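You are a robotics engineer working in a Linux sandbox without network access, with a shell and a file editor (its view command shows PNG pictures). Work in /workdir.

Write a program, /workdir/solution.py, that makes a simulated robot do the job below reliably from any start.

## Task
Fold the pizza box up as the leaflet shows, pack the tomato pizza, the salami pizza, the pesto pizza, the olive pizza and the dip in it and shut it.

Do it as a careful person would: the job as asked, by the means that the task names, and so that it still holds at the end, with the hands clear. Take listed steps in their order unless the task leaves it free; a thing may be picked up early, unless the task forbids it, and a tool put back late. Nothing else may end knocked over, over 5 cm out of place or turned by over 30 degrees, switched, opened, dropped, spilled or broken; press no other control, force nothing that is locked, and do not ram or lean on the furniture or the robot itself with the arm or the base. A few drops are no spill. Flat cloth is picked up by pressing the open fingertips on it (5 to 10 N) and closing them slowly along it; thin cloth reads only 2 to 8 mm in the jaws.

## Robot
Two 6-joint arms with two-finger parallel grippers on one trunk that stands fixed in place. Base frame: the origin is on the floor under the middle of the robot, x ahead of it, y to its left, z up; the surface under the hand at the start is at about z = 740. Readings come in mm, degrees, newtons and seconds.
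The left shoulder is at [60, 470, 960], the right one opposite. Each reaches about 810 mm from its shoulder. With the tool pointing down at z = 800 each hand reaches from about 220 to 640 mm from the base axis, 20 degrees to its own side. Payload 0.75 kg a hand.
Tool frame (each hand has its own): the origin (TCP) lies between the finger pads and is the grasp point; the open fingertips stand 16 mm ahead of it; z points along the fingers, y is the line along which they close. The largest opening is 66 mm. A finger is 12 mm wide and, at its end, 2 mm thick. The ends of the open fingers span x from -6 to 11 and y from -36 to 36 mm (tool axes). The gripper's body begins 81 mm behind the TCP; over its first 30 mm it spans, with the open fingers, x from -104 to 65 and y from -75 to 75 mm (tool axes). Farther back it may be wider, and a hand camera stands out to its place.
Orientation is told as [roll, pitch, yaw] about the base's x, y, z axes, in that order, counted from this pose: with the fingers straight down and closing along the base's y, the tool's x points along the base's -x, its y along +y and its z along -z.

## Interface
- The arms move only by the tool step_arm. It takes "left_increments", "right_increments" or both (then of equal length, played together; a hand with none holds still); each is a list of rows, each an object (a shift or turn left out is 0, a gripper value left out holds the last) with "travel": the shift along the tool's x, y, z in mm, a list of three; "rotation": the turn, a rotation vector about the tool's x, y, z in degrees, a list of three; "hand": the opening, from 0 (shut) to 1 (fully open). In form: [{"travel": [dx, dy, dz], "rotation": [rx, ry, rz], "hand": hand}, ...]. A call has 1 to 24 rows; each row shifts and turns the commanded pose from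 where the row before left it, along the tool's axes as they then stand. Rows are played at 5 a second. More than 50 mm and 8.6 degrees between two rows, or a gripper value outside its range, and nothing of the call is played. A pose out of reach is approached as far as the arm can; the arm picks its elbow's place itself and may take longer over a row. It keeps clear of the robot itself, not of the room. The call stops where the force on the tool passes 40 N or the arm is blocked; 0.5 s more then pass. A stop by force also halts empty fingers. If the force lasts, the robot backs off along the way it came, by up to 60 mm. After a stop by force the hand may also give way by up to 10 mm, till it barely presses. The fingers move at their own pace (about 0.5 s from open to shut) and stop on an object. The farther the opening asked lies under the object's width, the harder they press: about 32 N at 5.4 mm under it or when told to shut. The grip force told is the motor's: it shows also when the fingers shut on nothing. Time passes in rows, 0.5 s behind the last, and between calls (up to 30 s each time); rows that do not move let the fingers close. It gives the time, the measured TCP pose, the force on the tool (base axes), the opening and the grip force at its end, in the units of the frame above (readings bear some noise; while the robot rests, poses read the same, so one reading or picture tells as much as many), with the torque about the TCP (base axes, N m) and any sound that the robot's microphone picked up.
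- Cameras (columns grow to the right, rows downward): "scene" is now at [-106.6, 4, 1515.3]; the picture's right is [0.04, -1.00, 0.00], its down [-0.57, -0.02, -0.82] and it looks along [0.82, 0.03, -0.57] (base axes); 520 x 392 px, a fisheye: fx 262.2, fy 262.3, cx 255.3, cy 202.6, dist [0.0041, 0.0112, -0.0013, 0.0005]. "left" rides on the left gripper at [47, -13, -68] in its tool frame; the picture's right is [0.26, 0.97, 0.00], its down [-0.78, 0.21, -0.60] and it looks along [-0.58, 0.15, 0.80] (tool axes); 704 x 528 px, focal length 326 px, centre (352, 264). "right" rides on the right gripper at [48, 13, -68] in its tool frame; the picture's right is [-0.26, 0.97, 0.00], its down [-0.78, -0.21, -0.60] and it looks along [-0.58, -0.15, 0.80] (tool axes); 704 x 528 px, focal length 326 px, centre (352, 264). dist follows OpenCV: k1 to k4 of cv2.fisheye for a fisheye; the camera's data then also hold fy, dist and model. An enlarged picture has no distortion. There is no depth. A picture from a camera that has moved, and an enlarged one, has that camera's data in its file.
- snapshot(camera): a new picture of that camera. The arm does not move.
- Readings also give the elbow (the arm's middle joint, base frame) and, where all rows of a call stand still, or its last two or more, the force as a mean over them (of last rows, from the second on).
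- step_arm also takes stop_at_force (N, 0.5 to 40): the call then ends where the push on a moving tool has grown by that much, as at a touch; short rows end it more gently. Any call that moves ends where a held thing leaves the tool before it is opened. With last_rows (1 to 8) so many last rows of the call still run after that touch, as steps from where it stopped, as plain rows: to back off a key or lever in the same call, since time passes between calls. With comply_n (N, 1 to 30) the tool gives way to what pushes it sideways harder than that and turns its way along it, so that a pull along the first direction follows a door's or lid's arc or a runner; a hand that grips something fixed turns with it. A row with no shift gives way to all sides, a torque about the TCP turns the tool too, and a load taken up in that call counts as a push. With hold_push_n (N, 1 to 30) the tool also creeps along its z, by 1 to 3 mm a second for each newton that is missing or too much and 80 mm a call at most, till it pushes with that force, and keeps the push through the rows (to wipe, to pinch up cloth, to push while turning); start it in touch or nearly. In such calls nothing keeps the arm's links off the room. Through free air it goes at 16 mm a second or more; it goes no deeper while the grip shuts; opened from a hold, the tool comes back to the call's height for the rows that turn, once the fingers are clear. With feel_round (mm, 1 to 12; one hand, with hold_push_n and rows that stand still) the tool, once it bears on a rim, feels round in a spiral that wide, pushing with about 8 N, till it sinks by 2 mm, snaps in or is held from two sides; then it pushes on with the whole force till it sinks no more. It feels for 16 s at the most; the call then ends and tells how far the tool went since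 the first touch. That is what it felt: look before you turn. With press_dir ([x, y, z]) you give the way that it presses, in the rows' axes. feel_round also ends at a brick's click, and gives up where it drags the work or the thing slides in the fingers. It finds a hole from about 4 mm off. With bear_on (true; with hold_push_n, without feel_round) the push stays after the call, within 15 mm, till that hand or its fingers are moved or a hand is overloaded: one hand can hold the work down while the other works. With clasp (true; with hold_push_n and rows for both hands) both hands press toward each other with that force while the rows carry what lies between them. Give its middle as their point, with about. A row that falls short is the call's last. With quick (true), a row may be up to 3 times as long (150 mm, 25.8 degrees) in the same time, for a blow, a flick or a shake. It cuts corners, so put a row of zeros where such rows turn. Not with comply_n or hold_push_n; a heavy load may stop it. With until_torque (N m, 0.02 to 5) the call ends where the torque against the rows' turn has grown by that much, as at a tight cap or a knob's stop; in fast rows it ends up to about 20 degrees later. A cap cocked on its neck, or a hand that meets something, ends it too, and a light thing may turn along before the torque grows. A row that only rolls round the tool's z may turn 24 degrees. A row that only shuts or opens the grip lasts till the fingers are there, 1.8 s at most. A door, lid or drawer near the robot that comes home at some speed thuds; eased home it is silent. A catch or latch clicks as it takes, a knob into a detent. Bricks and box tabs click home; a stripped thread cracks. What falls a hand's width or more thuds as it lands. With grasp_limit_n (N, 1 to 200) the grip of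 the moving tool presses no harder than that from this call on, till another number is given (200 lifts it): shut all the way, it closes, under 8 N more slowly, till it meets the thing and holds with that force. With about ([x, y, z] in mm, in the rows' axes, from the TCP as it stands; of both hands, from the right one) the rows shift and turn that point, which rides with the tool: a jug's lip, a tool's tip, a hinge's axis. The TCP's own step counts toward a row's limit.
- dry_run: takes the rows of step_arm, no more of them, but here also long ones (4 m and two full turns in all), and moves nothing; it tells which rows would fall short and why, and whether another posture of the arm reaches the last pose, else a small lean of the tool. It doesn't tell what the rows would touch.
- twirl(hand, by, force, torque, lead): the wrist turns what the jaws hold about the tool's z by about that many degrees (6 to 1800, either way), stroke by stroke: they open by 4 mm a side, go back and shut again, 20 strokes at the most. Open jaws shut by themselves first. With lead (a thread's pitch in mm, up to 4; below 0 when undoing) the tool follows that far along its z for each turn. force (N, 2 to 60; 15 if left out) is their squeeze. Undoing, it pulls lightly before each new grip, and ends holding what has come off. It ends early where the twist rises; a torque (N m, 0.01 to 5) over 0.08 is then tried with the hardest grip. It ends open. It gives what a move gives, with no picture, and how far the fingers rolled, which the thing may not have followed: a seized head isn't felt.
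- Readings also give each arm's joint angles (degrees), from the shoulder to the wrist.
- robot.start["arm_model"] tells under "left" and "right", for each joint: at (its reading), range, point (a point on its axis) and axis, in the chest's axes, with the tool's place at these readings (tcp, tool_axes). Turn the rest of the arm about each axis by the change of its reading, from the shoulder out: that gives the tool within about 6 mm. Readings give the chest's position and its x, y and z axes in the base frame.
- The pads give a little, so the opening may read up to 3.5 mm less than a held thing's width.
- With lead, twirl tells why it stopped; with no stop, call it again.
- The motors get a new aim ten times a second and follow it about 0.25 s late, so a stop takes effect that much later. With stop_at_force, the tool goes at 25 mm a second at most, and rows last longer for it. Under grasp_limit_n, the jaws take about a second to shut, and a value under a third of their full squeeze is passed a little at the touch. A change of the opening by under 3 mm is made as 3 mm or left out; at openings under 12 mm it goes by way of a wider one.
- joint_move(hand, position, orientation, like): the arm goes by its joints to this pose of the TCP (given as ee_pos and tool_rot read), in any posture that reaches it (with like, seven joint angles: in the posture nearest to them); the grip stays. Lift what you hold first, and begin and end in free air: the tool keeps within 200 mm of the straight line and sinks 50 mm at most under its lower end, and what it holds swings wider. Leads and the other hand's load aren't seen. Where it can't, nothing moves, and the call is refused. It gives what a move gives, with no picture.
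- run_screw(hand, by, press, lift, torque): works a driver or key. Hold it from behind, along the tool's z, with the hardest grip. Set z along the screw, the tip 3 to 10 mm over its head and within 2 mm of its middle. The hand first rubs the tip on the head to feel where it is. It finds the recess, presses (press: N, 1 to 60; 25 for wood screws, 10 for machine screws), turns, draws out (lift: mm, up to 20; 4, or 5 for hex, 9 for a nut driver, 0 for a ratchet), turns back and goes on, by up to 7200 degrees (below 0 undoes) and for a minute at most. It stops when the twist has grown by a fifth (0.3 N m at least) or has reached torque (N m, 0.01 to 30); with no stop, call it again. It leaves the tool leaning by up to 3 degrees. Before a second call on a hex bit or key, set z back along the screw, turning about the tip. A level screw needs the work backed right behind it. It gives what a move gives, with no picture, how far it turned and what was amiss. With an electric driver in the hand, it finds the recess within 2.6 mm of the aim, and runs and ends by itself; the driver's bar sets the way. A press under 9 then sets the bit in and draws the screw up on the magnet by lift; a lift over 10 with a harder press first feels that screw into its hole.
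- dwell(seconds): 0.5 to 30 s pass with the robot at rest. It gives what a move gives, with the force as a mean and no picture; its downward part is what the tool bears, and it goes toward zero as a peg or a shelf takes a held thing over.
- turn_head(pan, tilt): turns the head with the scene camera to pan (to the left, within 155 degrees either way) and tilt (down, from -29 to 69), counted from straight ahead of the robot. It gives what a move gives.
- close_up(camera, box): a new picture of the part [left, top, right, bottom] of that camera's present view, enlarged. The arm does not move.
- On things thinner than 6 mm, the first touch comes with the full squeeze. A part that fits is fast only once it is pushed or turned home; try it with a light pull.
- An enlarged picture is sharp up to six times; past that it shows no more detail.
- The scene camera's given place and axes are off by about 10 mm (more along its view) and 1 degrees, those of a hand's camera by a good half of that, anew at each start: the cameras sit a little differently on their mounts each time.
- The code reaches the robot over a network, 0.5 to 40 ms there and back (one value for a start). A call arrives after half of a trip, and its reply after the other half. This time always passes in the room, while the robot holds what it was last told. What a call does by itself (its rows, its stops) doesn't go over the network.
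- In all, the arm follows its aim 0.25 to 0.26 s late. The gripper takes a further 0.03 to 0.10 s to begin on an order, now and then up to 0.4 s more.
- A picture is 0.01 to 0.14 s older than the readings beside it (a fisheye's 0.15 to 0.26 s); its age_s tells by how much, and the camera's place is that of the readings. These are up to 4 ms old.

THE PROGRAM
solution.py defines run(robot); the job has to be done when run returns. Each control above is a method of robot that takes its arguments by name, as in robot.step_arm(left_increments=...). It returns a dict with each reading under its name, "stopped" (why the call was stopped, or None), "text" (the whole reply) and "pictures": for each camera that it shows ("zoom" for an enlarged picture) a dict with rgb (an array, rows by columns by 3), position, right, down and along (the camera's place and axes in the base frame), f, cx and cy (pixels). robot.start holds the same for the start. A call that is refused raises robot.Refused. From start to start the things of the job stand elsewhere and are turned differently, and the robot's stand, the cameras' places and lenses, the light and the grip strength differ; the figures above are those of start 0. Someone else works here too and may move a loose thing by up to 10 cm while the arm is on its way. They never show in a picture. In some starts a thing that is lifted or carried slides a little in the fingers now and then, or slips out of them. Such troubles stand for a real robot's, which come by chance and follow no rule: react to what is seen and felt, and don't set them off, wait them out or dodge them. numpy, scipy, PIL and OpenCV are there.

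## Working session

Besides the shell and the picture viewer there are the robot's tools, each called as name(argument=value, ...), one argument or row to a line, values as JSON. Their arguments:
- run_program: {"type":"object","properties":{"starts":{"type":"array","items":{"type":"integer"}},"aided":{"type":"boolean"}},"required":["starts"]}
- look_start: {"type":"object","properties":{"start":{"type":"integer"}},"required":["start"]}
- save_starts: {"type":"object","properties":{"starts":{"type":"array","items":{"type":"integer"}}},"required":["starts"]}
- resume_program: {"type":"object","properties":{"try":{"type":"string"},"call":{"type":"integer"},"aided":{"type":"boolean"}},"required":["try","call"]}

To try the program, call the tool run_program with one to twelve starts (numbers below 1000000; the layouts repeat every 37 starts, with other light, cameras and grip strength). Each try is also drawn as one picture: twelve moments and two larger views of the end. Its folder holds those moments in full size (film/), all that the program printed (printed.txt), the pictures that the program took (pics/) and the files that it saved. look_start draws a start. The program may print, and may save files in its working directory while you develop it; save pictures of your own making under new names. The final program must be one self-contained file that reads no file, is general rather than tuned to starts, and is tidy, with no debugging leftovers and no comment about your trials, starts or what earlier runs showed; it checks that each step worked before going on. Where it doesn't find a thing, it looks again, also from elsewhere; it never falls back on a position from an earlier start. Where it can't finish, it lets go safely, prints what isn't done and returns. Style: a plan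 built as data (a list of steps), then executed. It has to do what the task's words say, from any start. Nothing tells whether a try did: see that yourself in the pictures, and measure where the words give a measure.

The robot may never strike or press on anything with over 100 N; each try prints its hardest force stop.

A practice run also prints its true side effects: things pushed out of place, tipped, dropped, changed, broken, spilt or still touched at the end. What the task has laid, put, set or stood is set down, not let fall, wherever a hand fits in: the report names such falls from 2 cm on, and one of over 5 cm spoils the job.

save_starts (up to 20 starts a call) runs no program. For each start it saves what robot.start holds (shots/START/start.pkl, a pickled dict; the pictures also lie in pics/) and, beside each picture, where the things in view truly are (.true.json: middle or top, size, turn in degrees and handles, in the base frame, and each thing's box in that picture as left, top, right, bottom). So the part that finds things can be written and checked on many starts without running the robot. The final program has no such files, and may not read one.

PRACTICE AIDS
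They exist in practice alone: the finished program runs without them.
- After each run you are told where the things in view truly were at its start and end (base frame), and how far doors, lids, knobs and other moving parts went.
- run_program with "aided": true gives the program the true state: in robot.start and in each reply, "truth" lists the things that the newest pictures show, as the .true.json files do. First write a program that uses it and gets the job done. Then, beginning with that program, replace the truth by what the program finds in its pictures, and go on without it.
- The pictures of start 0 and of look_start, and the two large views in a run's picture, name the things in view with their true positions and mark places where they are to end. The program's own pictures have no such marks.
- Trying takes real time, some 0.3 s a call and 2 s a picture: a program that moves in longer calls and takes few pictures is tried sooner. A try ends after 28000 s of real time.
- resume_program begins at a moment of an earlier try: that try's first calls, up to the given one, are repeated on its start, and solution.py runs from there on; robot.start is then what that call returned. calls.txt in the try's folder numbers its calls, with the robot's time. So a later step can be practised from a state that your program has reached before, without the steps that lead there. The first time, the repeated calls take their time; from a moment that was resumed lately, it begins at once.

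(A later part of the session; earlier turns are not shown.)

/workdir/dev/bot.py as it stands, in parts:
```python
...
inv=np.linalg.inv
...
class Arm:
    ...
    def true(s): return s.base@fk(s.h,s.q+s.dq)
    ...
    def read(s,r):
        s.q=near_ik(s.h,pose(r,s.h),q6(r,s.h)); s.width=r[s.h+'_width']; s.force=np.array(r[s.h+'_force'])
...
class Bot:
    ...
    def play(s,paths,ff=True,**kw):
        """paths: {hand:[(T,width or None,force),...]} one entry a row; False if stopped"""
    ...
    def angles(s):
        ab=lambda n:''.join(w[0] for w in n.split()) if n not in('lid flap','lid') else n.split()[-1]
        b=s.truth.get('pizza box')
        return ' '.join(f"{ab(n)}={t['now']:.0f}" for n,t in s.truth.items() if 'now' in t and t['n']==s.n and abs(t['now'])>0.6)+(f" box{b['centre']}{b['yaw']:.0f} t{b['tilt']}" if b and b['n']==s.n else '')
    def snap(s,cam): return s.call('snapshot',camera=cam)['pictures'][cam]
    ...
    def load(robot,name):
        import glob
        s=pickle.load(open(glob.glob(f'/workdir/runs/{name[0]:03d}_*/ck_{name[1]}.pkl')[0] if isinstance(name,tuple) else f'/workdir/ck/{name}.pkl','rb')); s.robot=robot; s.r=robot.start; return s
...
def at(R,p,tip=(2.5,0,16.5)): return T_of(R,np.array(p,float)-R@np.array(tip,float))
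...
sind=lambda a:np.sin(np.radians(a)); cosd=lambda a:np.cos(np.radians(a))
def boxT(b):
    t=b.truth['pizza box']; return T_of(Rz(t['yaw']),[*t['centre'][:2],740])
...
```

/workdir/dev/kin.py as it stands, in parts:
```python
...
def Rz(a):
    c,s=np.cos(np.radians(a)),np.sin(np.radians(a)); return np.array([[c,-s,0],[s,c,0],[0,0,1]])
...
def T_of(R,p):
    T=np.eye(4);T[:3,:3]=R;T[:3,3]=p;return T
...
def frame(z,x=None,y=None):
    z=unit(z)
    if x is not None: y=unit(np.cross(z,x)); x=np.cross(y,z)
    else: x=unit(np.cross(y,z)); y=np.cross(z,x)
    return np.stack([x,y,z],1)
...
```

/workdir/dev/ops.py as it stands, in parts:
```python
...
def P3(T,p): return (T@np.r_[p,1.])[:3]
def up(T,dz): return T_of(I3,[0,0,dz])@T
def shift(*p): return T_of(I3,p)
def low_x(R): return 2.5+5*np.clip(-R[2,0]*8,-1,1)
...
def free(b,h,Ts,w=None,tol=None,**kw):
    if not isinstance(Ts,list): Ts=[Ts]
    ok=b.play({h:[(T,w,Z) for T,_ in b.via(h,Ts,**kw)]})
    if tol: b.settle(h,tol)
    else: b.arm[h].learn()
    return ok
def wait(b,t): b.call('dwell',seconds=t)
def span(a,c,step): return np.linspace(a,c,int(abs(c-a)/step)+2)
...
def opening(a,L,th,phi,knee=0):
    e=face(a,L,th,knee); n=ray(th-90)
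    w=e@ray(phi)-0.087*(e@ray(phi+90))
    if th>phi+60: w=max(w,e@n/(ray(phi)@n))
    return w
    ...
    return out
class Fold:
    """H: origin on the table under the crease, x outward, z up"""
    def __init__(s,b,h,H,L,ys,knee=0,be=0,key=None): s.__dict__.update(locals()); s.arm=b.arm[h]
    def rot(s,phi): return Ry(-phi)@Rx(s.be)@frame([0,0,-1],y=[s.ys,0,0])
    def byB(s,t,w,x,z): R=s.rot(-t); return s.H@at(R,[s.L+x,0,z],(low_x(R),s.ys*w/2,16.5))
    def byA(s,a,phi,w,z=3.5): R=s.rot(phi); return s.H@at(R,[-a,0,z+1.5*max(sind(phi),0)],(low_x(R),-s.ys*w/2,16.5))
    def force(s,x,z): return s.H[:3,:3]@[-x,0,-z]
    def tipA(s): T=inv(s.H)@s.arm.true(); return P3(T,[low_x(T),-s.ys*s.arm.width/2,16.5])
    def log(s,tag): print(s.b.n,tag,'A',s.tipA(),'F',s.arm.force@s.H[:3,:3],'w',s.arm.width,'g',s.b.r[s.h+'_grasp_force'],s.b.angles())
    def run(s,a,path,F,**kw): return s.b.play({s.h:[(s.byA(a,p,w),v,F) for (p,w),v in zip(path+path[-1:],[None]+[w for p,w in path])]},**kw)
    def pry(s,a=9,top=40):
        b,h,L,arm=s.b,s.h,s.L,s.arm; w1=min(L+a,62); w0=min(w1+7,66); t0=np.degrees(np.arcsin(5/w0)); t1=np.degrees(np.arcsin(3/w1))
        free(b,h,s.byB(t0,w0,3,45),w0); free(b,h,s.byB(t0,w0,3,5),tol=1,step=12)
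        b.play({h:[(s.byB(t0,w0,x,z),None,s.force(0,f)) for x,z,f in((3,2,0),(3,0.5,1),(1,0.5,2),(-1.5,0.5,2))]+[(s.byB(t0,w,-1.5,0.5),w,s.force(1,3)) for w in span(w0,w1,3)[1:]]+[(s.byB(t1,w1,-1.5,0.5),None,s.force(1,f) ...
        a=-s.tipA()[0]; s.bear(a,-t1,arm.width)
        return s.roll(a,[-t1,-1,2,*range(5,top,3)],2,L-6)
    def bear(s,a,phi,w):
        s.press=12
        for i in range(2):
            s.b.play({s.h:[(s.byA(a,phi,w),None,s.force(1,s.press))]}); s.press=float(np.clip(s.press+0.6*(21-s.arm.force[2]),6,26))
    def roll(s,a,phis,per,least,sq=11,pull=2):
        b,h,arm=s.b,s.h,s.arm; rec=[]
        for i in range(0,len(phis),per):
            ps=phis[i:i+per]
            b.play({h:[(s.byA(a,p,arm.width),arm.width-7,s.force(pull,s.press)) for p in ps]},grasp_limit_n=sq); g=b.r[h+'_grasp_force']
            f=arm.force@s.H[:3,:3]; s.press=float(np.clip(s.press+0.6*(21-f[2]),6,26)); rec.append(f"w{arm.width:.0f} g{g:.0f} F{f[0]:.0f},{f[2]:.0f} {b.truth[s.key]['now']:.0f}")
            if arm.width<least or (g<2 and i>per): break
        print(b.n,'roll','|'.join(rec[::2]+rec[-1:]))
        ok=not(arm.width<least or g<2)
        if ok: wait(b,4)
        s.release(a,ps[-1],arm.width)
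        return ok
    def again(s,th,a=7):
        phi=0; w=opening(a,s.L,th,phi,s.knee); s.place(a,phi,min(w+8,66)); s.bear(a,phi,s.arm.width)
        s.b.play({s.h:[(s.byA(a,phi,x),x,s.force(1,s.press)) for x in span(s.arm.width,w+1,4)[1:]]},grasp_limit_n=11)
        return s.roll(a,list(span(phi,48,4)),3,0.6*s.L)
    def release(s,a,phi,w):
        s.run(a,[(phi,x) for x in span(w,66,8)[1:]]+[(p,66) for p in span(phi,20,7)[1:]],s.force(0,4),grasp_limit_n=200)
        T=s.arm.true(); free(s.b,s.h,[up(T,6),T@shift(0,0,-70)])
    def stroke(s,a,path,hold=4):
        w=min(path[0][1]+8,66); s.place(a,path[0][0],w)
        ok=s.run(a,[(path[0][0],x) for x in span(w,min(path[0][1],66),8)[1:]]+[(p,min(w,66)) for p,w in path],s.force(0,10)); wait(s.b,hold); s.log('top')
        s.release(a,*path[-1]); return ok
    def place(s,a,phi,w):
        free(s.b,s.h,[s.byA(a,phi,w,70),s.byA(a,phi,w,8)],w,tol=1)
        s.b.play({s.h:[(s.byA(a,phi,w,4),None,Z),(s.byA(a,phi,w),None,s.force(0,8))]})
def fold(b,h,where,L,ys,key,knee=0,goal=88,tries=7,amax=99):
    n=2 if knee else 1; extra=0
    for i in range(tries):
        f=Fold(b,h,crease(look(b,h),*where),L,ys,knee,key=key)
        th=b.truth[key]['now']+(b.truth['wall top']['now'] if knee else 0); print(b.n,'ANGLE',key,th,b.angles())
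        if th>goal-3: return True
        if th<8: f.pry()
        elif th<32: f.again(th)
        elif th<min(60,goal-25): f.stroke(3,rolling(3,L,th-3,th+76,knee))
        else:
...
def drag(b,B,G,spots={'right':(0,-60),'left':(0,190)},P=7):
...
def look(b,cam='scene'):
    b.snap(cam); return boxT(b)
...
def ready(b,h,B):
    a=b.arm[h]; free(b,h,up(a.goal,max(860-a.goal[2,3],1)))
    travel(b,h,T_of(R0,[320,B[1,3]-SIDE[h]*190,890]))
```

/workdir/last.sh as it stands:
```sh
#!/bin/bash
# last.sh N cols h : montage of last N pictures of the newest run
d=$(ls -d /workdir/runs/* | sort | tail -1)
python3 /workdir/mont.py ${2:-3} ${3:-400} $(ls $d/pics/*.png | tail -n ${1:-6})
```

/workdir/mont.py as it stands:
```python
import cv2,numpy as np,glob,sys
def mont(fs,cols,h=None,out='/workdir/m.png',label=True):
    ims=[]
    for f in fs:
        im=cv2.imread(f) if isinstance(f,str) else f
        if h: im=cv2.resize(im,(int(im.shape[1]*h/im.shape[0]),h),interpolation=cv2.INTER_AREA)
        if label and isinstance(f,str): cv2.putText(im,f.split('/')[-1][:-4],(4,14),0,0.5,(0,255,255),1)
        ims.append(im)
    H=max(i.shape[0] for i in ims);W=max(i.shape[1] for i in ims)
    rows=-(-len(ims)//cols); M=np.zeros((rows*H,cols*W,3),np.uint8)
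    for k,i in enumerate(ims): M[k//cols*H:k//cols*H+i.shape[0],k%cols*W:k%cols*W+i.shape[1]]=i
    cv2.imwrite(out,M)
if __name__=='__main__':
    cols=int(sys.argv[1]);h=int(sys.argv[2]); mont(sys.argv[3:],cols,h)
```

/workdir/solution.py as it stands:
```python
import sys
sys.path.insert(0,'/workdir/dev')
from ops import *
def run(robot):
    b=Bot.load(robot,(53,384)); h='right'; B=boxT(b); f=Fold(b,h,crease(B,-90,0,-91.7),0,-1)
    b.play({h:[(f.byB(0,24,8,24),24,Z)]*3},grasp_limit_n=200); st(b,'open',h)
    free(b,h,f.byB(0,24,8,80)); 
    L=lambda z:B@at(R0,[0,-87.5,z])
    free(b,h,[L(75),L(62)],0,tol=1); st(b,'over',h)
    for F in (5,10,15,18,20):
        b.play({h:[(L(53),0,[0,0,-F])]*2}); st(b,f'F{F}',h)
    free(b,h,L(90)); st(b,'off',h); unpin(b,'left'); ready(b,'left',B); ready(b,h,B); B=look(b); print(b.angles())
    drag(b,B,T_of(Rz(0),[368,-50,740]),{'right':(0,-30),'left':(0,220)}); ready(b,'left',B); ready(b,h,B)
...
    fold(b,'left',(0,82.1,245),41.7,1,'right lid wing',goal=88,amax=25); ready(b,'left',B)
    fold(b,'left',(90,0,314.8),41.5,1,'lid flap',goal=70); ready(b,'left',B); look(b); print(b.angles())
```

resume_program(
  try="runs/053_start0",
  call=384,
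  aided=true,
)

```text
start 0: the program crashed; ended at 741 s after 93 calls; force stops 1, the hardest at 46 N; side effects: supper box left dust is still touched; picture: runs/055_start0/film.png
truly, at the start (base frame, mm): pizza box middle [361.0, -110.0, 741.0], turned -4.0 degrees; tomato pizza middle [613.0, 162.0, 759.0], turned -91.0 degrees; pizza box inside top [361.0, -108.0, 743.0], turned -4.0 degrees; salami pizza middle [606.0, 64.0, 759.0], turned -96.0 degrees; pesto pizza middle [599.0, -34.0, 759.0], turned -92.0 degrees; olive pizza middle [592.0, -131.0, 759.0], turned -97.0 degrees; dip middle [586.0, -222.0, 763.0], turned -94.0 degrees; pizza box lid middle [378.0, 118.0, 741.0], turned to 0.0 degrees (shut 90.0, open 0.0); pizza box left lid wing middle [277.0, 129.0, 741.0], turned to 0.0 degrees (shut 90.0, open 0.0); pizza box front wall middle [352.0, -226.0, 741.0], turned to -0.0 degrees (shut 90.0, open 0.0); pizza box left side middle [250.0, -101.0, 741.0], turned to 0.0 degrees (shut 90.0, open 0.0); pizza box back wall middle [370.0, 7.0, 741.0], turned to -0.0 degrees (shut 90.0, open 0.0); pizza box left front ear middle [241.0, -218.0, 741.0], turned to -0.0 degrees (shut 90.0, open 0.0); pizza box wall top middle [350.0, -254.0, 741.0], turned to -0.0 degrees (shut 90.0, open 0.0); pizza box left back ear middle [259.0, 15.0, 741.0], turned to 0.0 degrees (shut 90.0, open 0.0); pizza box lid flap middle [387.0, 225.0, 741.0], turned to 0.0 degrees (shut 90.0, open 0.0)
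truly, at the end (base frame, mm): pizza box middle [425.0, -43.0, 742.0], turned -1.0 degrees; tomato pizza middle [613.0, 162.0, 759.0], turned -91.0 degrees; pizza box inside top [425.0, -41.0, 743.0], turned -1.0 degrees; salami pizza middle [606.0, 64.0, 759.0], turned -96.0 degrees; pesto pizza middle [599.0, -34.0, 759.0], turned -92.0 degrees; olive pizza middle [592.0, -131.0, 759.0], turned -97.0 degrees; dip middle [586.0, -222.0, 763.0], turned -94.0 degrees; pizza box left lid wing middle [352.0, 190.0, 761.0], turned to 105.7 degrees (shut 90.0, open 0.0); pizza box lid middle [429.0, 186.0, 742.0], turned to 0.0 degrees (shut 90.0, open 0.0); pizza box lid flap middle [431.0, 293.0, 742.0], turned to 0.4 degrees (shut 90.0, open 0.0); pizza box back wall middle [427.0, 74.0, 742.0], turned to 0.0 degrees (shut 90.0, open 0.0); pizza box left back ear middle [369.0, 47.0, 766.0], turned to 88.6 degrees (shut 90.0, open 0.0); pizza box wall top middle [423.0, -131.0, 793.0], turned to 79.5 degrees (shut 90.0, open 0.0); pizza box right lid wing middle [530.0, 187.0, 742.0], turned to 0.1 degrees (shut 90.0, open 0.0); pizza box front wall middle [423.0, -134.0, 767.0], turned to 89.5 degrees (shut 90.0, open 0.0); pizza box inner wall middle [423.0, -127.0, 768.0], turned to 99.6 degrees (shut 90.0, open 0.0)
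truly, parts that move: pizza box lid turns from 90 (shut) to 0 (open) degrees: 0 at the start, -5.2 to 0 on the way, 0 at the end; pizza box left lid wing turns from 90 (shut) to 0 (open) degrees: 0 at the start, 0 to 119.7 on the way, 105.7 at the end; pizza box front wall turns from 90 (shut) to 0 (open) degrees: -0 at the start, -0 to 90.5 on the way, 89.5 at the end; pizza box left side turns from 90 (shut) to 0 (open) degrees: 0 at the start, 0 to 91.5 on the way, 91.5 at the end; pizza box back wall turns from 90 (shut) to 0 (open) degrees: -0 at the start, -2.6 to -0 on the way, 0 at the end; pizza box left front ear turns from 90 (shut) to 0 (open) degrees: -0 at the start, -0 to 89.6 on the way, 89.6 at the end; pizza box wall top turns from 90 (shut) to 0 (open) degrees: -0 at the start, -0 to 79.5 on the way, 79.5 at the end; pizza box left back ear turns from 90 (shut) to 0 (open) degrees: 0 at the start, 0 to 88.7 on the way, 88.6 at the end
 -1.9] w0.0 g24.2 fw=90 ls=92 wt=80 lbe=89 iw=100 rs=90 box[332.0, -24.0, 741.0]0 t0
fw=90 wt=80 lbe=89 iw=100 box[330.0, -23.0, 741.0]0 t0
419 ANGLE left lid wing 0.1 fw=90 wt=80 lbe=89 iw=100 rbe=90 box[367.0, -46.0, 741.0]0 t0
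426 bite A [-8.   0.5  3.2] F [ 2.7  2.3 20.4] w 50.4 g 0.0 fw=90 wt=80 lbe=89 iw=100 box[367.0, -46.0, 742.0]0 t0
436 roll w49 g10 F4,20 3|w48 g9 F6,21 17|w47 g9 F6,22 32|w44 g9 F8,21 44|w44 g8 F8,24 47
440 ANGLE left lid wing 23.9 llw=24 fw=90 lfe=90 wt=80 lbe=89 iw=100 box[372.0, -48.0, 741.0]-1 t0
454 roll w44 g9 F4,20 33|w40 g9 F7,23 58|w36 g9 F9,22 78|w36 g9 F9,22 78
458 ANGLE left lid wing 43.1 llw=43 fw=90 lfe=90 wt=80 lbe=89 iw=100 box[374.0, -49.0, 742.0]-1 t0
467 top A [-0.9  0.2  4.4] F [-5.1  6.4 15.7] w 13.4 g 0.1 llw=119 fw=90 lfe=90 wt=80 lbe=89 iw=100 box[373.0, -48.0, 742.0]0 t0
470 ANGLE left lid wing 67.5 lid=-5 llw=68 fw=90 ls=92 bw=-3 wt=80 lbe=89 iw=100 box[391.0, -43.0, 841.0]-2 t35
STOPPED 477 stopped in row 19 (left hand): the force on the tool passed its limit at 46 N (the reading
Traceback (most recent call last):
  File "solution.py", line 14, in run
    fold(b,'left',(180,-82.1,245),41.7,-1,'left lid wing',goal=88); ready(b,'left',B)
    ~~~~^^^^^^^^^^^^^^^^^^^^^^^^^^^^^^^^^^^^^^^^^^^^^^^^^^^^^^^^^^
  File "/workdir/dev/ops.py", line 95, in fold
    a=min(0.84*L,60-face(0,L,th,knee)[0],amax); f.stroke(a,pressing(a,L,th-3,goal/0.65+12*n+extra+5,knee),8); extra+=5
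                                                ~~~~~~~~^^^^^^^^^^^^^^^^^^^^^^^^^^^^^^^^^^^^^^^^^^^^^^^^^^^^
  File "/workdir/dev/ops.py", line 80, in stroke
    ok=s.run(a,[(path[0][0],x) for x in span(w,min(path[0][1],66),8)[1:]]+[(p,min(w,66)) for p,w in path],s.force(0,10)); wait(s.b,hold); s.log('top')
  File "/workdir/dev/ops.py", line 48, in run
    def run(s,a,path,F,**kw): return s.b.play({s.h:[(s.byA(a,p,w),v,F) for (p,w),v in zip(path+path[-1:],[None]+[w for p,w in path])]},**kw)
                                     ~~~~~~~~^^^^^^^^^^^^^^^^^^^^^^^^^^^^^^^^^^^^^^^^^^^^^^^^^^^^^^^^^^^^^^^^^^^^^^^^^^^^^^^^^^^^^^^^^^^^^^^
  File "/workdir/dev/bot.py", line 78, in play
    if s.__dict__.get('strict',True): raise RuntimeError('stopped')
                                      ^^^^^^^^^^^^^^^^^^^^^^^^^^^^^
RuntimeError: stopped
```

```bash
cd /workdir && head -12 runs/055_start0/printed.txt | cut -c1-200; ls runs/055_start0/film runs/055_start0/pics | head -40; ./last.sh 3 3 420
```

```text
385 open r:e[ 5.2 -2.3  1.7] F[ 0.2 -0.3 -1.6] w24.1 g0.1 fw=90 ls=92 wt=76 lbe=89 iw=103 rs=90 box[332.0, -24.0, 741.0]0 t0
391 over r:e[ 0.3 -0.1  0.6] F[ 1.3  3.9 -1.2] w0.0 g24.7 fw=90 ls=92 wt=76 lbe=89 iw=103 rs=90 box[332.0, -24.0, 741.0]0 t0
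392 F5 r:e[-0.4 -1.5  0.7] F[-2.  -0.1 15.8] w0.0 g24.2 fw=90 ls=92 wt=77 lbe=89 iw=102 rs=90 box[332.0, -24.0, 741.0]0 t0
  # 393 ['heard: click, click']
393 F10 r:e[-0.4 -1.4  0.5] F[-0.9 -1.1 20.1] w0.0 g23.8 fw=90 ls=92 wt=80 lbe=89 iw=100 rs=90 box[332.0, -24.0, 741.0]0 t0
394 F15 r:e[-0.3 -1.4  0.4] F[ 1.7  1.4 30.3] w0.0 g24.5 fw=90 ls=92 wt=80 lbe=89 iw=100 rs=90 box[332.0, -24.0, 741.0]0 t0
395 F18 r:e[-0.2 -1.5  0.4] F[ 1.4  1.8 32.8] w0.0 g23.7 fw=90 ls=92 wt=80 lbe=89 iw=100 rs=90 box[332.0, -24.0, 741.0]0 t0
396 F20 r:e[-0.2 -1.7  0.4] F[ 1.7  2.4 36.9] w0.0 g24.1 fw=90 ls=92 wt=80 lbe=89 iw=100 rs=90 box[332.0, -24.0, 741.0]0 t0
397 off r:e[ 0.5 -1.   0.7] F[-0.7 -0.6 -1.9] w0.0 g24.2 fw=90 ls=92 wt=80 lbe=89 iw=100 rs=90 box[332.0, -24.0, 741.0]0 t0
fw=90 wt=80 lbe=89 iw=100 box[330.0, -23.0, 741.0]0 t0
419 ANGLE left lid wing 0.1 fw=90 wt=80 lbe=89 iw=100 rbe=90 box[367.0, -46.0, 741.0]0 t0
426 bite A [-8.   0.5  3.2] F [ 2.7  2.3 20.4] w 50.4 g 0.0 fw=90 wt=80 lbe=89 iw=100 box[367.0, -46.0, 742.0]0 t0
runs/055_start0/film:
00_624s.png
01_624s.png
02_642s.png
03_642s.png
04_642s.png
05_676s.png
06_676s.png
07_713s.png
08_713s.png
09_713s.png
10_741s.png
11_741s.png

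runs/055_start0/pics:
442_right.json
442_right.png
461_scene.json
461_scene.png
477_left.json
477_left.png
499_left.json
499_left.png
517_left.json
517_left.png
530_left.json
530_left.png
```

View /workdir/m.png

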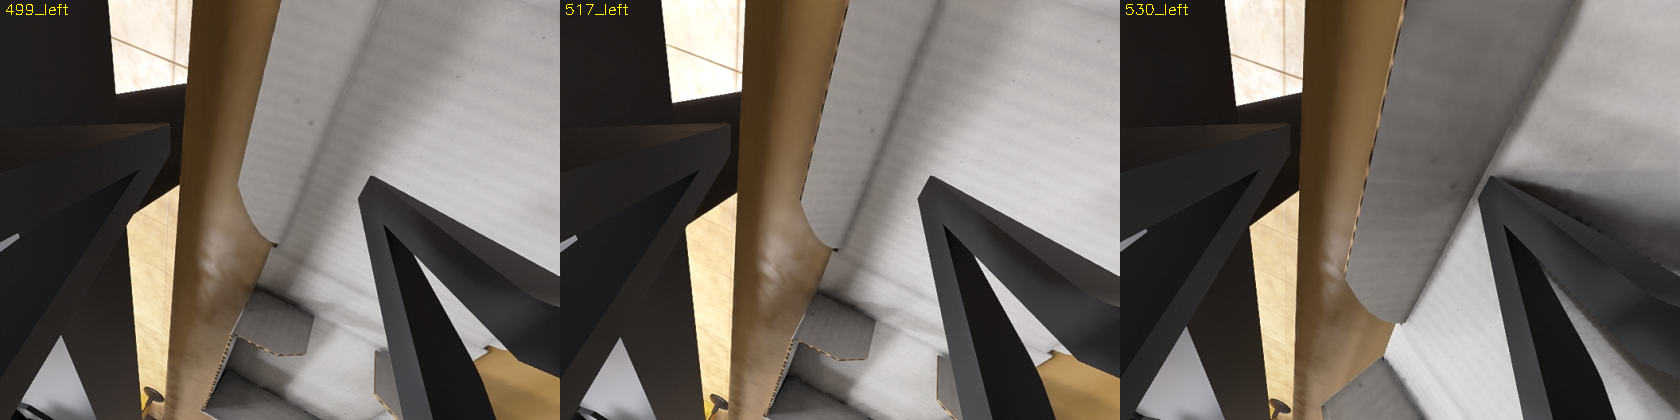

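```bash
cd /workdir && sed -i "s/f.stroke(3,rolling(3,L,th-3,th+76,knee))/f.stroke(9,rolling(9,L,th-3,th+76,knee))/" dev/ops.py && python3 - <<'E'
s=open('solution.py').read()
s=s.replace("L=lambda z:B@at(R0,[0,-87.5,z])","L=lambda z:B@at(Rz(90)@R0,[0,-86,z])")
s=s.replace("(5,10,15,18,20)","(5,10,14,17)")
open('solution.py','w').write(s)
E
```

```text
(no output)
```

resume_program(
  try="runs/053_start0",
  call=384,
  aided=true,
)

```text
start 0: the program crashed; ended at 671 s after 41 calls; force stops 0; side effects: supper box lid is still touched; picture: runs/056_start0/film.png
truly, at the start (base frame, mm): pizza box middle [361.0, -110.0, 741.0], turned -4.0 degrees; tomato pizza middle [613.0, 162.0, 759.0], turned -91.0 degrees; pizza box inside top [361.0, -108.0, 743.0], turned -4.0 degrees; salami pizza middle [606.0, 64.0, 759.0], turned -96.0 degrees; pesto pizza middle [599.0, -34.0, 759.0], turned -92.0 degrees; olive pizza middle [592.0, -131.0, 759.0], turned -97.0 degrees; dip middle [586.0, -222.0, 763.0], turned -94.0 degrees; pizza box lid middle [378.0, 118.0, 741.0], turned to 0.0 degrees (shut 90.0, open 0.0); pizza box left lid wing middle [277.0, 129.0, 741.0], turned to 0.0 degrees (shut 90.0, open 0.0); pizza box front wall middle [352.0, -226.0, 741.0], turned to -0.0 degrees (shut 90.0, open 0.0); pizza box left side middle [250.0, -101.0, 741.0], turned to 0.0 degrees (shut 90.0, open 0.0); pizza box back wall middle [370.0, 7.0, 741.0], turned to -0.0 degrees (shut 90.0, open 0.0); pizza box left front ear middle [241.0, -218.0, 741.0], turned to -0.0 degrees (shut 90.0, open 0.0); pizza box wall top middle [350.0, -254.0, 741.0], turned to -0.0 degrees (shut 90.0, open 0.0); pizza box left back ear middle [259.0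, 15.0, 741.0], turned to 0.0 degrees (shut 90.0, open 0.0); pizza box lid flap middle [387.0, 225.0, 741.0], turned to 0.0 degrees (shut 90.0, open 0.0)
truly, at the end (base frame, mm): pizza box middle [365.0, -45.0, 742.0], turned 0.0 degrees; tomato pizza middle [613.0, 162.0, 759.0], turned -91.0 degrees; pizza box inside top [365.0, -44.0, 743.0], turned 0.0 degrees; salami pizza middle [606.0, 64.0, 759.0], turned -96.0 degrees; pesto pizza middle [599.0, -34.0, 759.0], turned -92.0 degrees; olive pizza middle [592.0, -131.0, 759.0], turned -97.0 degrees; dip middle [586.0, -222.0, 763.0], turned -94.0 degrees; pizza box left lid wing middle [263.0, 186.0, 742.0], turned to 0.1 degrees (shut 90.0, open 0.0); pizza box lid middle [365.0, 183.0, 741.0], turned to 0.0 degrees (shut 90.0, open 0.0); pizza box wall top middle [366.0, -134.0, 792.0], turned to 90.1 degrees (shut 90.0, open 0.0); pizza box lid flap middle [365.0, 290.0, 742.0], turned to 0.0 degrees (shut 90.0, open 0.0); pizza box front wall middle [366.0, -137.0, 767.0], turned to 89.4 degrees (shut 90.0, open 0.0); pizza box inner wall middle [366.0, -130.0, 767.0], turned to 89.1 degrees (shut 90.0, open 0.0); pizza box left back ear middle [307.0, 43.0, 766.0], turned to 88.7 degrees (shut 90.0, open 0.0); pizza box back wall middle [365.0, 72.0, 742.0], turned to -0.0 degrees (shut 90.0, open 0.0); pizza box right lid wing middle [466.0, 187.0, 742.0], turned to 0.1 degrees (shut 90.0, open 0.0)
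truly, parts that move: pizza box lid turns from 90 (shut) to 0 (open) degrees: 0 at the start, 0 to 0 on the way, 0 at the end; pizza box left lid wing turns from 90 (shut) to 0 (open) degrees: 0 at the start, 0 to 0.1 on the way, 0.1 at the end; pizza box front wall turns from 90 (shut) to 0 (open) degrees: -0 at the start, -0 to 90.5 on the way, 89.4 at the end; pizza box left side turns from 90 (shut) to 0 (open) degrees: 0 at the start, 0 to 91.5 on the way, 91.5 at the end; pizza box back wall turns from 90 (shut) to 0 (open) degrees: -0 at the start, -0 to -0 on the way, -0 at the end; pizza box left front ear turns from 90 (shut) to 0 (open) degrees: -0 at the start, -0 to -0 on the way, -0 at the end; pizza box wall top turns from 90 (shut) to 0 (open) degrees: -0 at the start, -0 to 90.1 on the way, 90.1 at the end; pizza box left back ear turns from 90 (shut) to 0 (open) degrees: 0 at the start, 0 to 88.7 on the way, 88.7 at the end
385 open r:e[ 5.2 -2.3  1.7] F[ 0.2 -0.3 -1.6] w24.1 g0.1 fw=90 ls=92 wt=76 lbe=89 iw=103 rs=90 box[332.0, -24.0, 741.0]0 t0
391 over r:e[-1.   0.2 -0.1] F[-1.   1.  -1.4] w0.0 g24.7 fw=90 ls=92 wt=76 lbe=89 iw=103 rs=90 box[332.0, -24.0, 741.0]0 t0
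  # 392 ['heard: click, click']
392 F5 r:e[-1.3  0.6  1.2] F[-0.8 -0.8 17. ] w0.0 g24.6 fw=90 ls=92 wt=81 lbe=89 iw=98 rs=90 box[332.0, -24.0, 741.0]0 t0
393 F10 r:e[-1.3  0.7  0.7] F[ 0.3  1.6 19.3] w0.0 g24.0 fw=90 ls=92 wt=85 lbe=89 iw=94 rs=90 box[332.0, -24.0, 741.0]0 t0
394 F14 r:e[-1.1 -0.3  0.4] F[ 0.9  0.9 24.2] w0.0 g24.5 fw=90 ls=92 wt=90 lbe=89 iw=90 rs=90 box[332.0, -24.0, 741.0]0 t0
395 F17 r:e[-1.1 -0.5  0.3] F[ 2.6  4.1 30. ] w0.0 g23.7 fw=89 ls=92 wt=90 lbe=89 iw=89 rs=90 box[332.0, -24.0, 741.0]0 t0
396 off r:e[-0.6  0.2 -1. ] F[-0.8  0.1 -2.4] w0.0 g24.4 fw=89 ls=92 wt=90 lbe=89 iw=89 rs=90 box[332.0, -24.0, 741.0]0 t0
fw=89 wt=90 lbe=89 iw=89 box[331.0, -23.0, 741.0]0 t0
416 ANGLE left lid wing 0.1 fw=89 wt=90 lbe=89 iw=89 rbe=90 box[366.0, -46.0, 742.0]0 t0
423 bite A [-7.  -0.9  3.4] F [-0.   1.8 13.7] w 50.4 g 0.6 fw=89 wt=90 lbe=89 iw=89 box[366.0, -46.0, 742.0]0 t0
  # 425 ["w 1: the arm would meet the robot's body; short by 18.0 mm and 3.0 degrees)"]
STOPPED 425 
Traceback (most recent call last):
  File "solution.py", line 14, in run
    fold(b,'left',(180,-82.1,245),41.7,-1,'left lid wing',goal=88); ready(b,'left',B)
    ~~~~^^^^^^^^^^^^^^^^^^^^^^^^^^^^^^^^^^^^^^^^^^^^^^^^^^^^^^^^^^
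  File "/workdir/dev/ops.py", line 91, in fold
    if th<8: f.pry()
             ~~~~~^^
  File "/workdir/dev/ops.py", line 53, in pry
    a=-s.tipA()[0]; s.bear(a,-t1,arm.width)
                    ~~~~~~^^^^^^^^^^^^^^^^^
  File "/workdir/dev/ops.py", line 58, in bear
    s.b.play({s.h:[(s.byA(a,phi,w),None,s.force(1,s.press))]}); s.press=float(np.clip(s.press+0.6*(21-s.arm.force[2]),6,26))
    ~~~~~~~~^^^^^^^^^^^^^^^^^^^^^^^^^^^^^^^^^^^^^^^^^^^^^^^^^^
  File "/workdir/dev/bot.py", line 78, in play
    if s.__dict__.get('strict',True): raise RuntimeError('stopped')
                                      ^^^^^^^^^^^^^^^^^^^^^^^^^^^^^
RuntimeError: stopped
```

```bash
cd /workdir && cat runs/056_start0/printed.txt | sed 's/fw=9. //; s/lbe=.. //; s/rbe=.. //; s/[lr]fe=.. //g' | cut -c1-170 | head -24
```

```text
385 open r:e[ 5.2 -2.3  1.7] F[ 0.2 -0.3 -1.6] w24.1 g0.1 ls=92 wt=76 iw=103 rs=90 box[332.0, -24.0, 741.0]0 t0
391 over r:e[-1.   0.2 -0.1] F[-1.   1.  -1.4] w0.0 g24.7 ls=92 wt=76 iw=103 rs=90 box[332.0, -24.0, 741.0]0 t0
  # 392 ['heard: click, click']
392 F5 r:e[-1.3  0.6  1.2] F[-0.8 -0.8 17. ] w0.0 g24.6 ls=92 wt=81 iw=98 rs=90 box[332.0, -24.0, 741.0]0 t0
393 F10 r:e[-1.3  0.7  0.7] F[ 0.3  1.6 19.3] w0.0 g24.0 ls=92 wt=85 iw=94 rs=90 box[332.0, -24.0, 741.0]0 t0
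394 F14 r:e[-1.1 -0.3  0.4] F[ 0.9  0.9 24.2] w0.0 g24.5 ls=92 wt=90 iw=90 rs=90 box[332.0, -24.0, 741.0]0 t0
395 F17 r:e[-1.1 -0.5  0.3] F[ 2.6  4.1 30. ] w0.0 g23.7 fw=89 ls=92 wt=90 iw=89 rs=90 box[332.0, -24.0, 741.0]0 t0
396 off r:e[-0.6  0.2 -1. ] F[-0.8  0.1 -2.4] w0.0 g24.4 fw=89 ls=92 wt=90 iw=89 rs=90 box[332.0, -24.0, 741.0]0 t0
fw=89 wt=90 iw=89 box[331.0, -23.0, 741.0]0 t0
416 ANGLE left lid wing 0.1 fw=89 wt=90 iw=89 box[366.0, -46.0, 742.0]0 t0
423 bite A [-7.  -0.9  3.4] F [-0.   1.8 13.7] w 50.4 g 0.6 fw=89 wt=90 iw=89 box[366.0, -46.0, 742.0]0 t0
  # 425 ["w 1: the arm would meet the robot's body; short by 18.0 mm and 3.0 degrees)"]
STOPPED 425 
Traceback (most recent call last):
  File "solution.py", line 14, in run
    fold(b,'left',(180,-82.1,245),41.7,-1,'left lid wing',goal=88); ready(b,'left',B)
    ~~~~^^^^^^^^^^^^^^^^^^^^^^^^^^^^^^^^^^^^^^^^^^^^^^^^^^^^^^^^^^
  File "/workdir/dev/ops.py", line 91, in fold
    if th<8: f.pry()
             ~~~~~^^
```

```bash
cd /workdir && cat > solution.py <<'E'
import sys
sys.path.insert(0,'/workdir/dev')
from ops import *
def run(robot):
    b=Bot.load(robot,(56,416)); h='right'; B=boxT(b)
    b.angles0=b.angles; 
    fold(b,'left',(0,82.1,245),41.7,1,'right lid wing',goal=88); ready(b,'left',B); B=look(b)
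    drag(b,B,T_of(Rz(0),[384,-50,740]),{'right':(0,-30),'left':(-20,220)}); ready(b,'left',B); ready(b,h,B)
    fold(b,'left',(180,-82.1,245),41.7,-1,'left lid wing',goal=88,amax=25); ready(b,'left',B)
    fold(b,'left',(90,0,314.8),41.5,1,'lid flap',goal=70); ready(b,'left',B); look(b); print(b.angles())
E
sed -i '/b.angles0/d' solution.py
python3 - <<'E'
s=open('/workdir/dev/bot.py').read()
s=s.replace("and abs(t['now'])>0.6)","and abs(t['now'])>0.6 and (abs(t['now']-90)>2.5 or 'lid' in n or n=='back wall'))")
open('/workdir/dev/bot.py','w').write(s)
E
```

```text
(no output)
```

resume_program(
  try="runs/056_start0",
  call=416,
  aided=true,
)

```text
start 0: the program crashed; ended at 688 s after 20 calls; force stops 1, the hardest at 40 N; side effects: none; picture: runs/057_start0/film.png
truly, at the start (base frame, mm): pizza box middle [361.0, -110.0, 741.0], turned -4.0 degrees; tomato pizza middle [613.0, 162.0, 759.0], turned -91.0 degrees; pizza box inside top [361.0, -108.0, 743.0], turned -4.0 degrees; salami pizza middle [606.0, 64.0, 759.0], turned -96.0 degrees; pesto pizza middle [599.0, -34.0, 759.0], turned -92.0 degrees; olive pizza middle [592.0, -131.0, 759.0], turned -97.0 degrees; dip middle [586.0, -222.0, 763.0], turned -94.0 degrees; pizza box lid middle [378.0, 118.0, 741.0], turned to 0.0 degrees (shut 90.0, open 0.0); pizza box left lid wing middle [277.0, 129.0, 741.0], turned to 0.0 degrees (shut 90.0, open 0.0); pizza box front wall middle [352.0, -226.0, 741.0], turned to -0.0 degrees (shut 90.0, open 0.0); pizza box left side middle [250.0, -101.0, 741.0], turned to 0.0 degrees (shut 90.0, open 0.0); pizza box back wall middle [370.0, 7.0, 741.0], turned to -0.0 degrees (shut 90.0, open 0.0); pizza box left front ear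 middle [241.0, -218.0, 741.0], turned to -0.0 degrees (shut 90.0, open 0.0); pizza box wall top middle [350.0, -254.0, 741.0], turned to -0.0 degrees (shut 90.0, open 0.0); pizza box left back ear middle [259.0, 15.0, 741.0], turned to 0.0 degrees (shut 90.0, open 0.0); pizza box lid flap middle [387.0, 225.0, 741.0], turned to 0.0 degrees (shut 90.0, open 0.0)
truly, at the end (base frame, mm): pizza box middle [359.0, -46.0, 742.0], turned 2.0 degrees; tomato pizza middle [613.0, 162.0, 759.0], turned -91.0 degrees; pizza box inside top [359.0, -44.0, 743.0], turned 2.0 degrees; salami pizza middle [606.0, 64.0, 759.0], turned -96.0 degrees; pesto pizza middle [599.0, -34.0, 759.0], turned -92.0 degrees; olive pizza middle [592.0, -131.0, 759.0], turned -97.0 degrees; dip middle [586.0, -222.0, 763.0], turned -94.0 degrees; pizza box lid middle [352.0, 182.0, 741.0], turned to 0.0 degrees (shut 90.0, open 0.0); pizza box lid flap middle [349.0, 289.0, 742.0], turned to 0.2 degrees (shut 90.0, open 0.0); pizza box wall top middle [361.0, -134.0, 792.0], turned to 90.1 degrees (shut 90.0, open 0.0); pizza box front wall middle [361.0, -138.0, 767.0], turned to 89.4 degrees (shut 90.0, open 0.0); pizza box back wall middle [356.0, 71.0, 742.0], turned to -0.0 degrees (shut 90.0, open 0.0); pizza box right back ear middle [415.0, 44.0, 767.0], turned to 90.0 degrees (shut 90.0, open 0.0); pizza box inner wall middle [361.0, -130.0, 767.0], turned to 89.1 degrees (shut 90.0, open 0.0); pizza box left lid wing middle [251.0, 183.0, 742.0], turned to 0.1 degrees (shut 90.0, open 0.0); pizza box left back ear middle [299.0, 42.0, 766.0], turned to 88.6 degrees (shut 90.0, open 0.0)
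truly, parts that move: pizza box lid turns from 90 (shut) to 0 (open) degrees: 0 at the start, 0 to 0 on the way, 0 at the end; pizza box left lid wing turns from 90 (shut) to 0 (open) degrees: 0 at the start, 0 to 0.1 on the way, 0.1 at the end; pizza box front wall turns from 90 (shut) to 0 (open) degrees: -0 at the start, -0 to 90.5 on the way, 89.4 at the end; pizza box left side turns from 90 (shut) to 0 (open) degrees: 0 at the start, 0 to 91.5 on the way, 91.5 at the end; pizza box back wall turns from 90 (shut) to 0 (open) degrees: -0 at the start, -0.1 to -0 on the way, -0 at the end; pizza box left front ear turns from 90 (shut) to 0 (open) degrees: -0 at the start, -0 to -0 on the way, -0 at the end; pizza box wall top turns from 90 (shut) to 0 (open) degrees: -0 at the start, -0 to 90.1 on the way, 90.1 at the end; pizza box left back ear turns from 90 (shut) to 0 (open) degrees: 0 at the start, 0 to 88.7 on the way, 88.6 at the end
417 ANGLE right lid wing 0.1  box[366.0, -46.0, 742.0]0 t0
424 bite A [-9.5  0.4  3.8] F [ 7.4 -1.2 20.5] w 49.8 g 0.5  box[365.0, -46.0, 742.0]0 t0
434 roll w48 g10 F10,16 2|w48 g10 F10,23 16|w47 g9 F10,20 30|w45 g10 F10,22 43|w45 g10 F4,34 46
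STOPPED 436 stopped in row 2 (left hand): the force on the tool passed its limit at 40 N (the readings
Traceback (most recent call last):
  File "solution.py", line 6, in run
    fold(b,'left',(0,82.1,245),41.7,1,'right lid wing',goal=88); ready(b,'left',B); B=look(b)
    ~~~~^^^^^^^^^^^^^^^^^^^^^^^^^^^^^^^^^^^^^^^^^^^^^^^^^^^^^^^
  File "/workdir/dev/ops.py", line 91, in fold
    if th<8: f.pry()
             ~~~~~^^
  File "/workdir/dev/ops.py", line 54, in pry
    return s.roll(a,[-t1,-1,2,*range(5,top,3)],2,L-6)
           ~~~~~~^^^^^^^^^^^^^^^^^^^^^^^^^^^^^^^^^^^^
  File "/workdir/dev/ops.py", line 69, in roll
    s.release(a,ps[-1],arm.width)
    ~~~~~~~~~^^^^^^^^^^^^^^^^^^^^
  File "/workdir/dev/ops.py", line 76, in release
    s.run(a,[(phi,x) for x in span(w,66,8)[1:]]+[(p,66) for p in span(phi,20,7)[1:]],s.force(0,4),grasp_limit_n=200)
    ~~~~~^^^^^^^^^^^^^^^^^^^^^^^^^^^^^^^^^^^^^^^^^^^^^^^^^^^^^^^^^^^^^^^^^^^^^^^^^^^^^^^^^^^^^^^^^^^^^^^^^^^^^^^^^^^
  File "/workdir/dev/ops.py", line 48, in run
    def run(s,a,path,F,**kw): return s.b.play({s.h:[(s.byA(a,p,w),v,F) for (p,w),v in zip(path+path[-1:],[None]+[w for p,w in path])]},**kw)
                                     ~~~~~~~~^^^^^^^^^^^^^^^^^^^^^^^^^^^^^^^^^^^^^^^^^^^^^^^^^^^^^^^^^^^^^^^^^^^^^^^^^^^^^^^^^^^^^^^^^^^^^^^
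  File "/workdir/dev/bot.py", line 78, in play
    if s.__dict__.get('strict',True): raise RuntimeError('stopped')
                                      ^^^^^^^^^^^^^^^^^^^^^^^^^^^^^
RuntimeError: stopped
```

```bash
cd /workdir && python3 - <<'E'
s=open('dev/ops.py').read()
old=s[s.index("class Fold:"):s.index("def fold(")]
new='''class Fold:
    """H: origin on the table under the crease, x outward, z up"""
    def __init__(s,b,h,H,L,ys,knee=0,be=0,key=None): s.__dict__.update(locals()); s.arm=b.arm[h]; s.off=np.zeros(3)
    def rot(s,phi): return Ry(-phi)@Rx(s.be)@frame([0,0,-1],y=[s.ys,0,0])
    def byB(s,t,w,x,z): R=s.rot(-t); return s.H@at(R,[s.L+x,0,z],(low_x(R),s.ys*w/2,16.5))
    def byA(s,a,phi,w,z=3.5): R=s.rot(phi); return shift(*s.off)@s.H@at(R,[-a,0,z+1.5*max(sind(phi),0)],(low_x(R),-s.ys*w/2,16.5))
    def force(s,x,z): return s.H[:3,:3]@[-x,0,-z]
    def tipA(s): T=inv(s.H)@s.arm.true(); return P3(T,[low_x(T),-s.ys*s.arm.width/2,16.5])
    def log(s,tag): print(s.b.n,tag,'A',s.tipA(),'F',s.arm.force@s.H[:3,:3],'w',s.arm.width,'g',s.b.r[s.h+'_grasp_force'],s.b.angles())
    def rebase(s,a,phi):
        """the fingertip is where the card holds it"""
        w=s.arm.width; tip=[2.5,-s.ys*w/2,16.5]; s.off=s.off+P3(s.arm.true(),tip)-P3(s.byA(a,phi,w),tip); s.arm.qd=s.arm.q.copy()
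    def run(s,a,path,F,per=4,**kw):
        rows=[(p,w,v) for (p,w),v in zip(path+path[-1:],[None]+[w for p,w in path])]; rec=[]
        for i in range(0,len(rows),per):
            s.b.play({s.h:[(s.byA(a,p,w),v,F) for p,w,v in rows[i:i+per]]},**kw); s.rebase(a,rows[i:i+per][-1][0]); f=s.arm.force@s.H[:3,:3]; rec.append(f"{f[0]:.0f},{f[2]:.0f}")
        print(s.b.n,'run',' '.join(rec),s.off)
    def pry(s,a=9,top=40):
        b,h,L,arm=s.b,s.h,s.L,s.arm; w1=min(L+a,62); w0=min(w1+7,66); t0=np.degrees(np.arcsin(5/w0)); t1=np.degrees(np.arcsin(3/w1))
        free(b,h,s.byB(t0,w0,3,45),w0); free(b,h,s.byB(t0,w0,3,5),tol=1,step=12)
        b.play({h:[(s.byB(t0,w0,x,z),None,s.force(0,f)) for x,z,f in((3,2,0),(3,0.5,1),(1,0.5,2),(-1.5,0.5,2))]+[(s.byB(t0,w,-1.5,0.5),w,s.force(1,3)) for w in span(w0,w1,3)[1:]]+[(s.byB(t1,w1,-1.5,0.5),None,s.force(1,f)) for f in (4,8)]},grasp_limit_n=11); s.log('bite')
        a=-s.tipA()[0]; s.bear(a,-t1,arm.width)
        return s.roll(a,[-t1,-1,2,*range(5,top,3)],2,L-6)
    def bear(s,a,phi,w):
        s.press=18; s.rebase(a,phi); s.b.play({s.h:[(s.byA(a,phi,w),None,s.force(1,s.press))]}); s.rebase(a,phi)
    def roll(s,a,phis,per,least,sq=11,pull=2):
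        b,h,arm=s.b,s.h,s.arm; rec=[]
        for i in range(0,len(phis),per):
            ps=phis[i:i+per]
            b.play({h:[(s.byA(a,p,arm.width),arm.width-7,s.force(pull,s.press)) for p in ps]},grasp_limit_n=sq); g=b.r[h+'_grasp_force']; s.rebase(a,ps[-1])
            f=arm.force@s.H[:3,:3]; rec.append(f"w{arm.width:.0f} g{g:.0f} F{f[0]:.0f},{f[2]:.0f} {b.truth[s.key]['now']:.0f}")
            if arm.width<least or (g<2 and i>per): break
        print(b.n,'roll','|'.join(rec),s.off)
        ok=not(arm.width<least or g<2)
        if ok: wait(b,4)
        s.release(a,ps[-1],arm.width)
        return ok
    def again(s,th,a=8):
        phi=0; w=opening(a,s.L,th,phi,s.knee); s.place(a,phi,min(w+8,66)); s.bear(a,phi,s.arm.width)
        s.b.play({s.h:[(s.byA(a,phi,x),x,s.force(1,s.press)) for x in span(s.arm.width,w+1,4)[1:]]},grasp_limit_n=11); s.rebase(a,phi)
        return s.roll(a,list(span(phi,48,4)),3,0.6*s.L)
    def release(s,a,phi,w):
        s.run(a,[(phi,x) for x in span(w,66,8)[1:]]+[(p,66) for p in span(phi,20,7)[1:]],s.force(0,4),per=24,grasp_limit_n=200)
        T=s.arm.true(); free(s.b,s.h,[up(T,6),T@shift(0,0,-70)])
    def stroke(s,a,path,hold=4):
        w=min(path[0][1]+8,66); s.place(a,path[0][0],w); s.rebase(a,path[0][0])
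        ok=s.run(a,[(path[0][0],x) for x in span(w,min(path[0][1],66),8)[1:]]+[(p,min(w,66)) for p,w in path],s.force(0,15)); wait(s.b,hold); s.log('top')
        s.release(a,*path[-1]); return ok
    def place(s,a,phi,w):
        free(s.b,s.h,[s.byA(a,phi,w,70),s.byA(a,phi,w,8)],w,tol=1)
        s.b.play({s.h:[(s.byA(a,phi,w,4),None,Z),(s.byA(a,phi,w),None,s.force(0,8))]})
'''
open('dev/ops_old.py','w').write(s)
open('dev/ops.py','w').write(s.replace(old,new))
E
```

```text
(no output)
```

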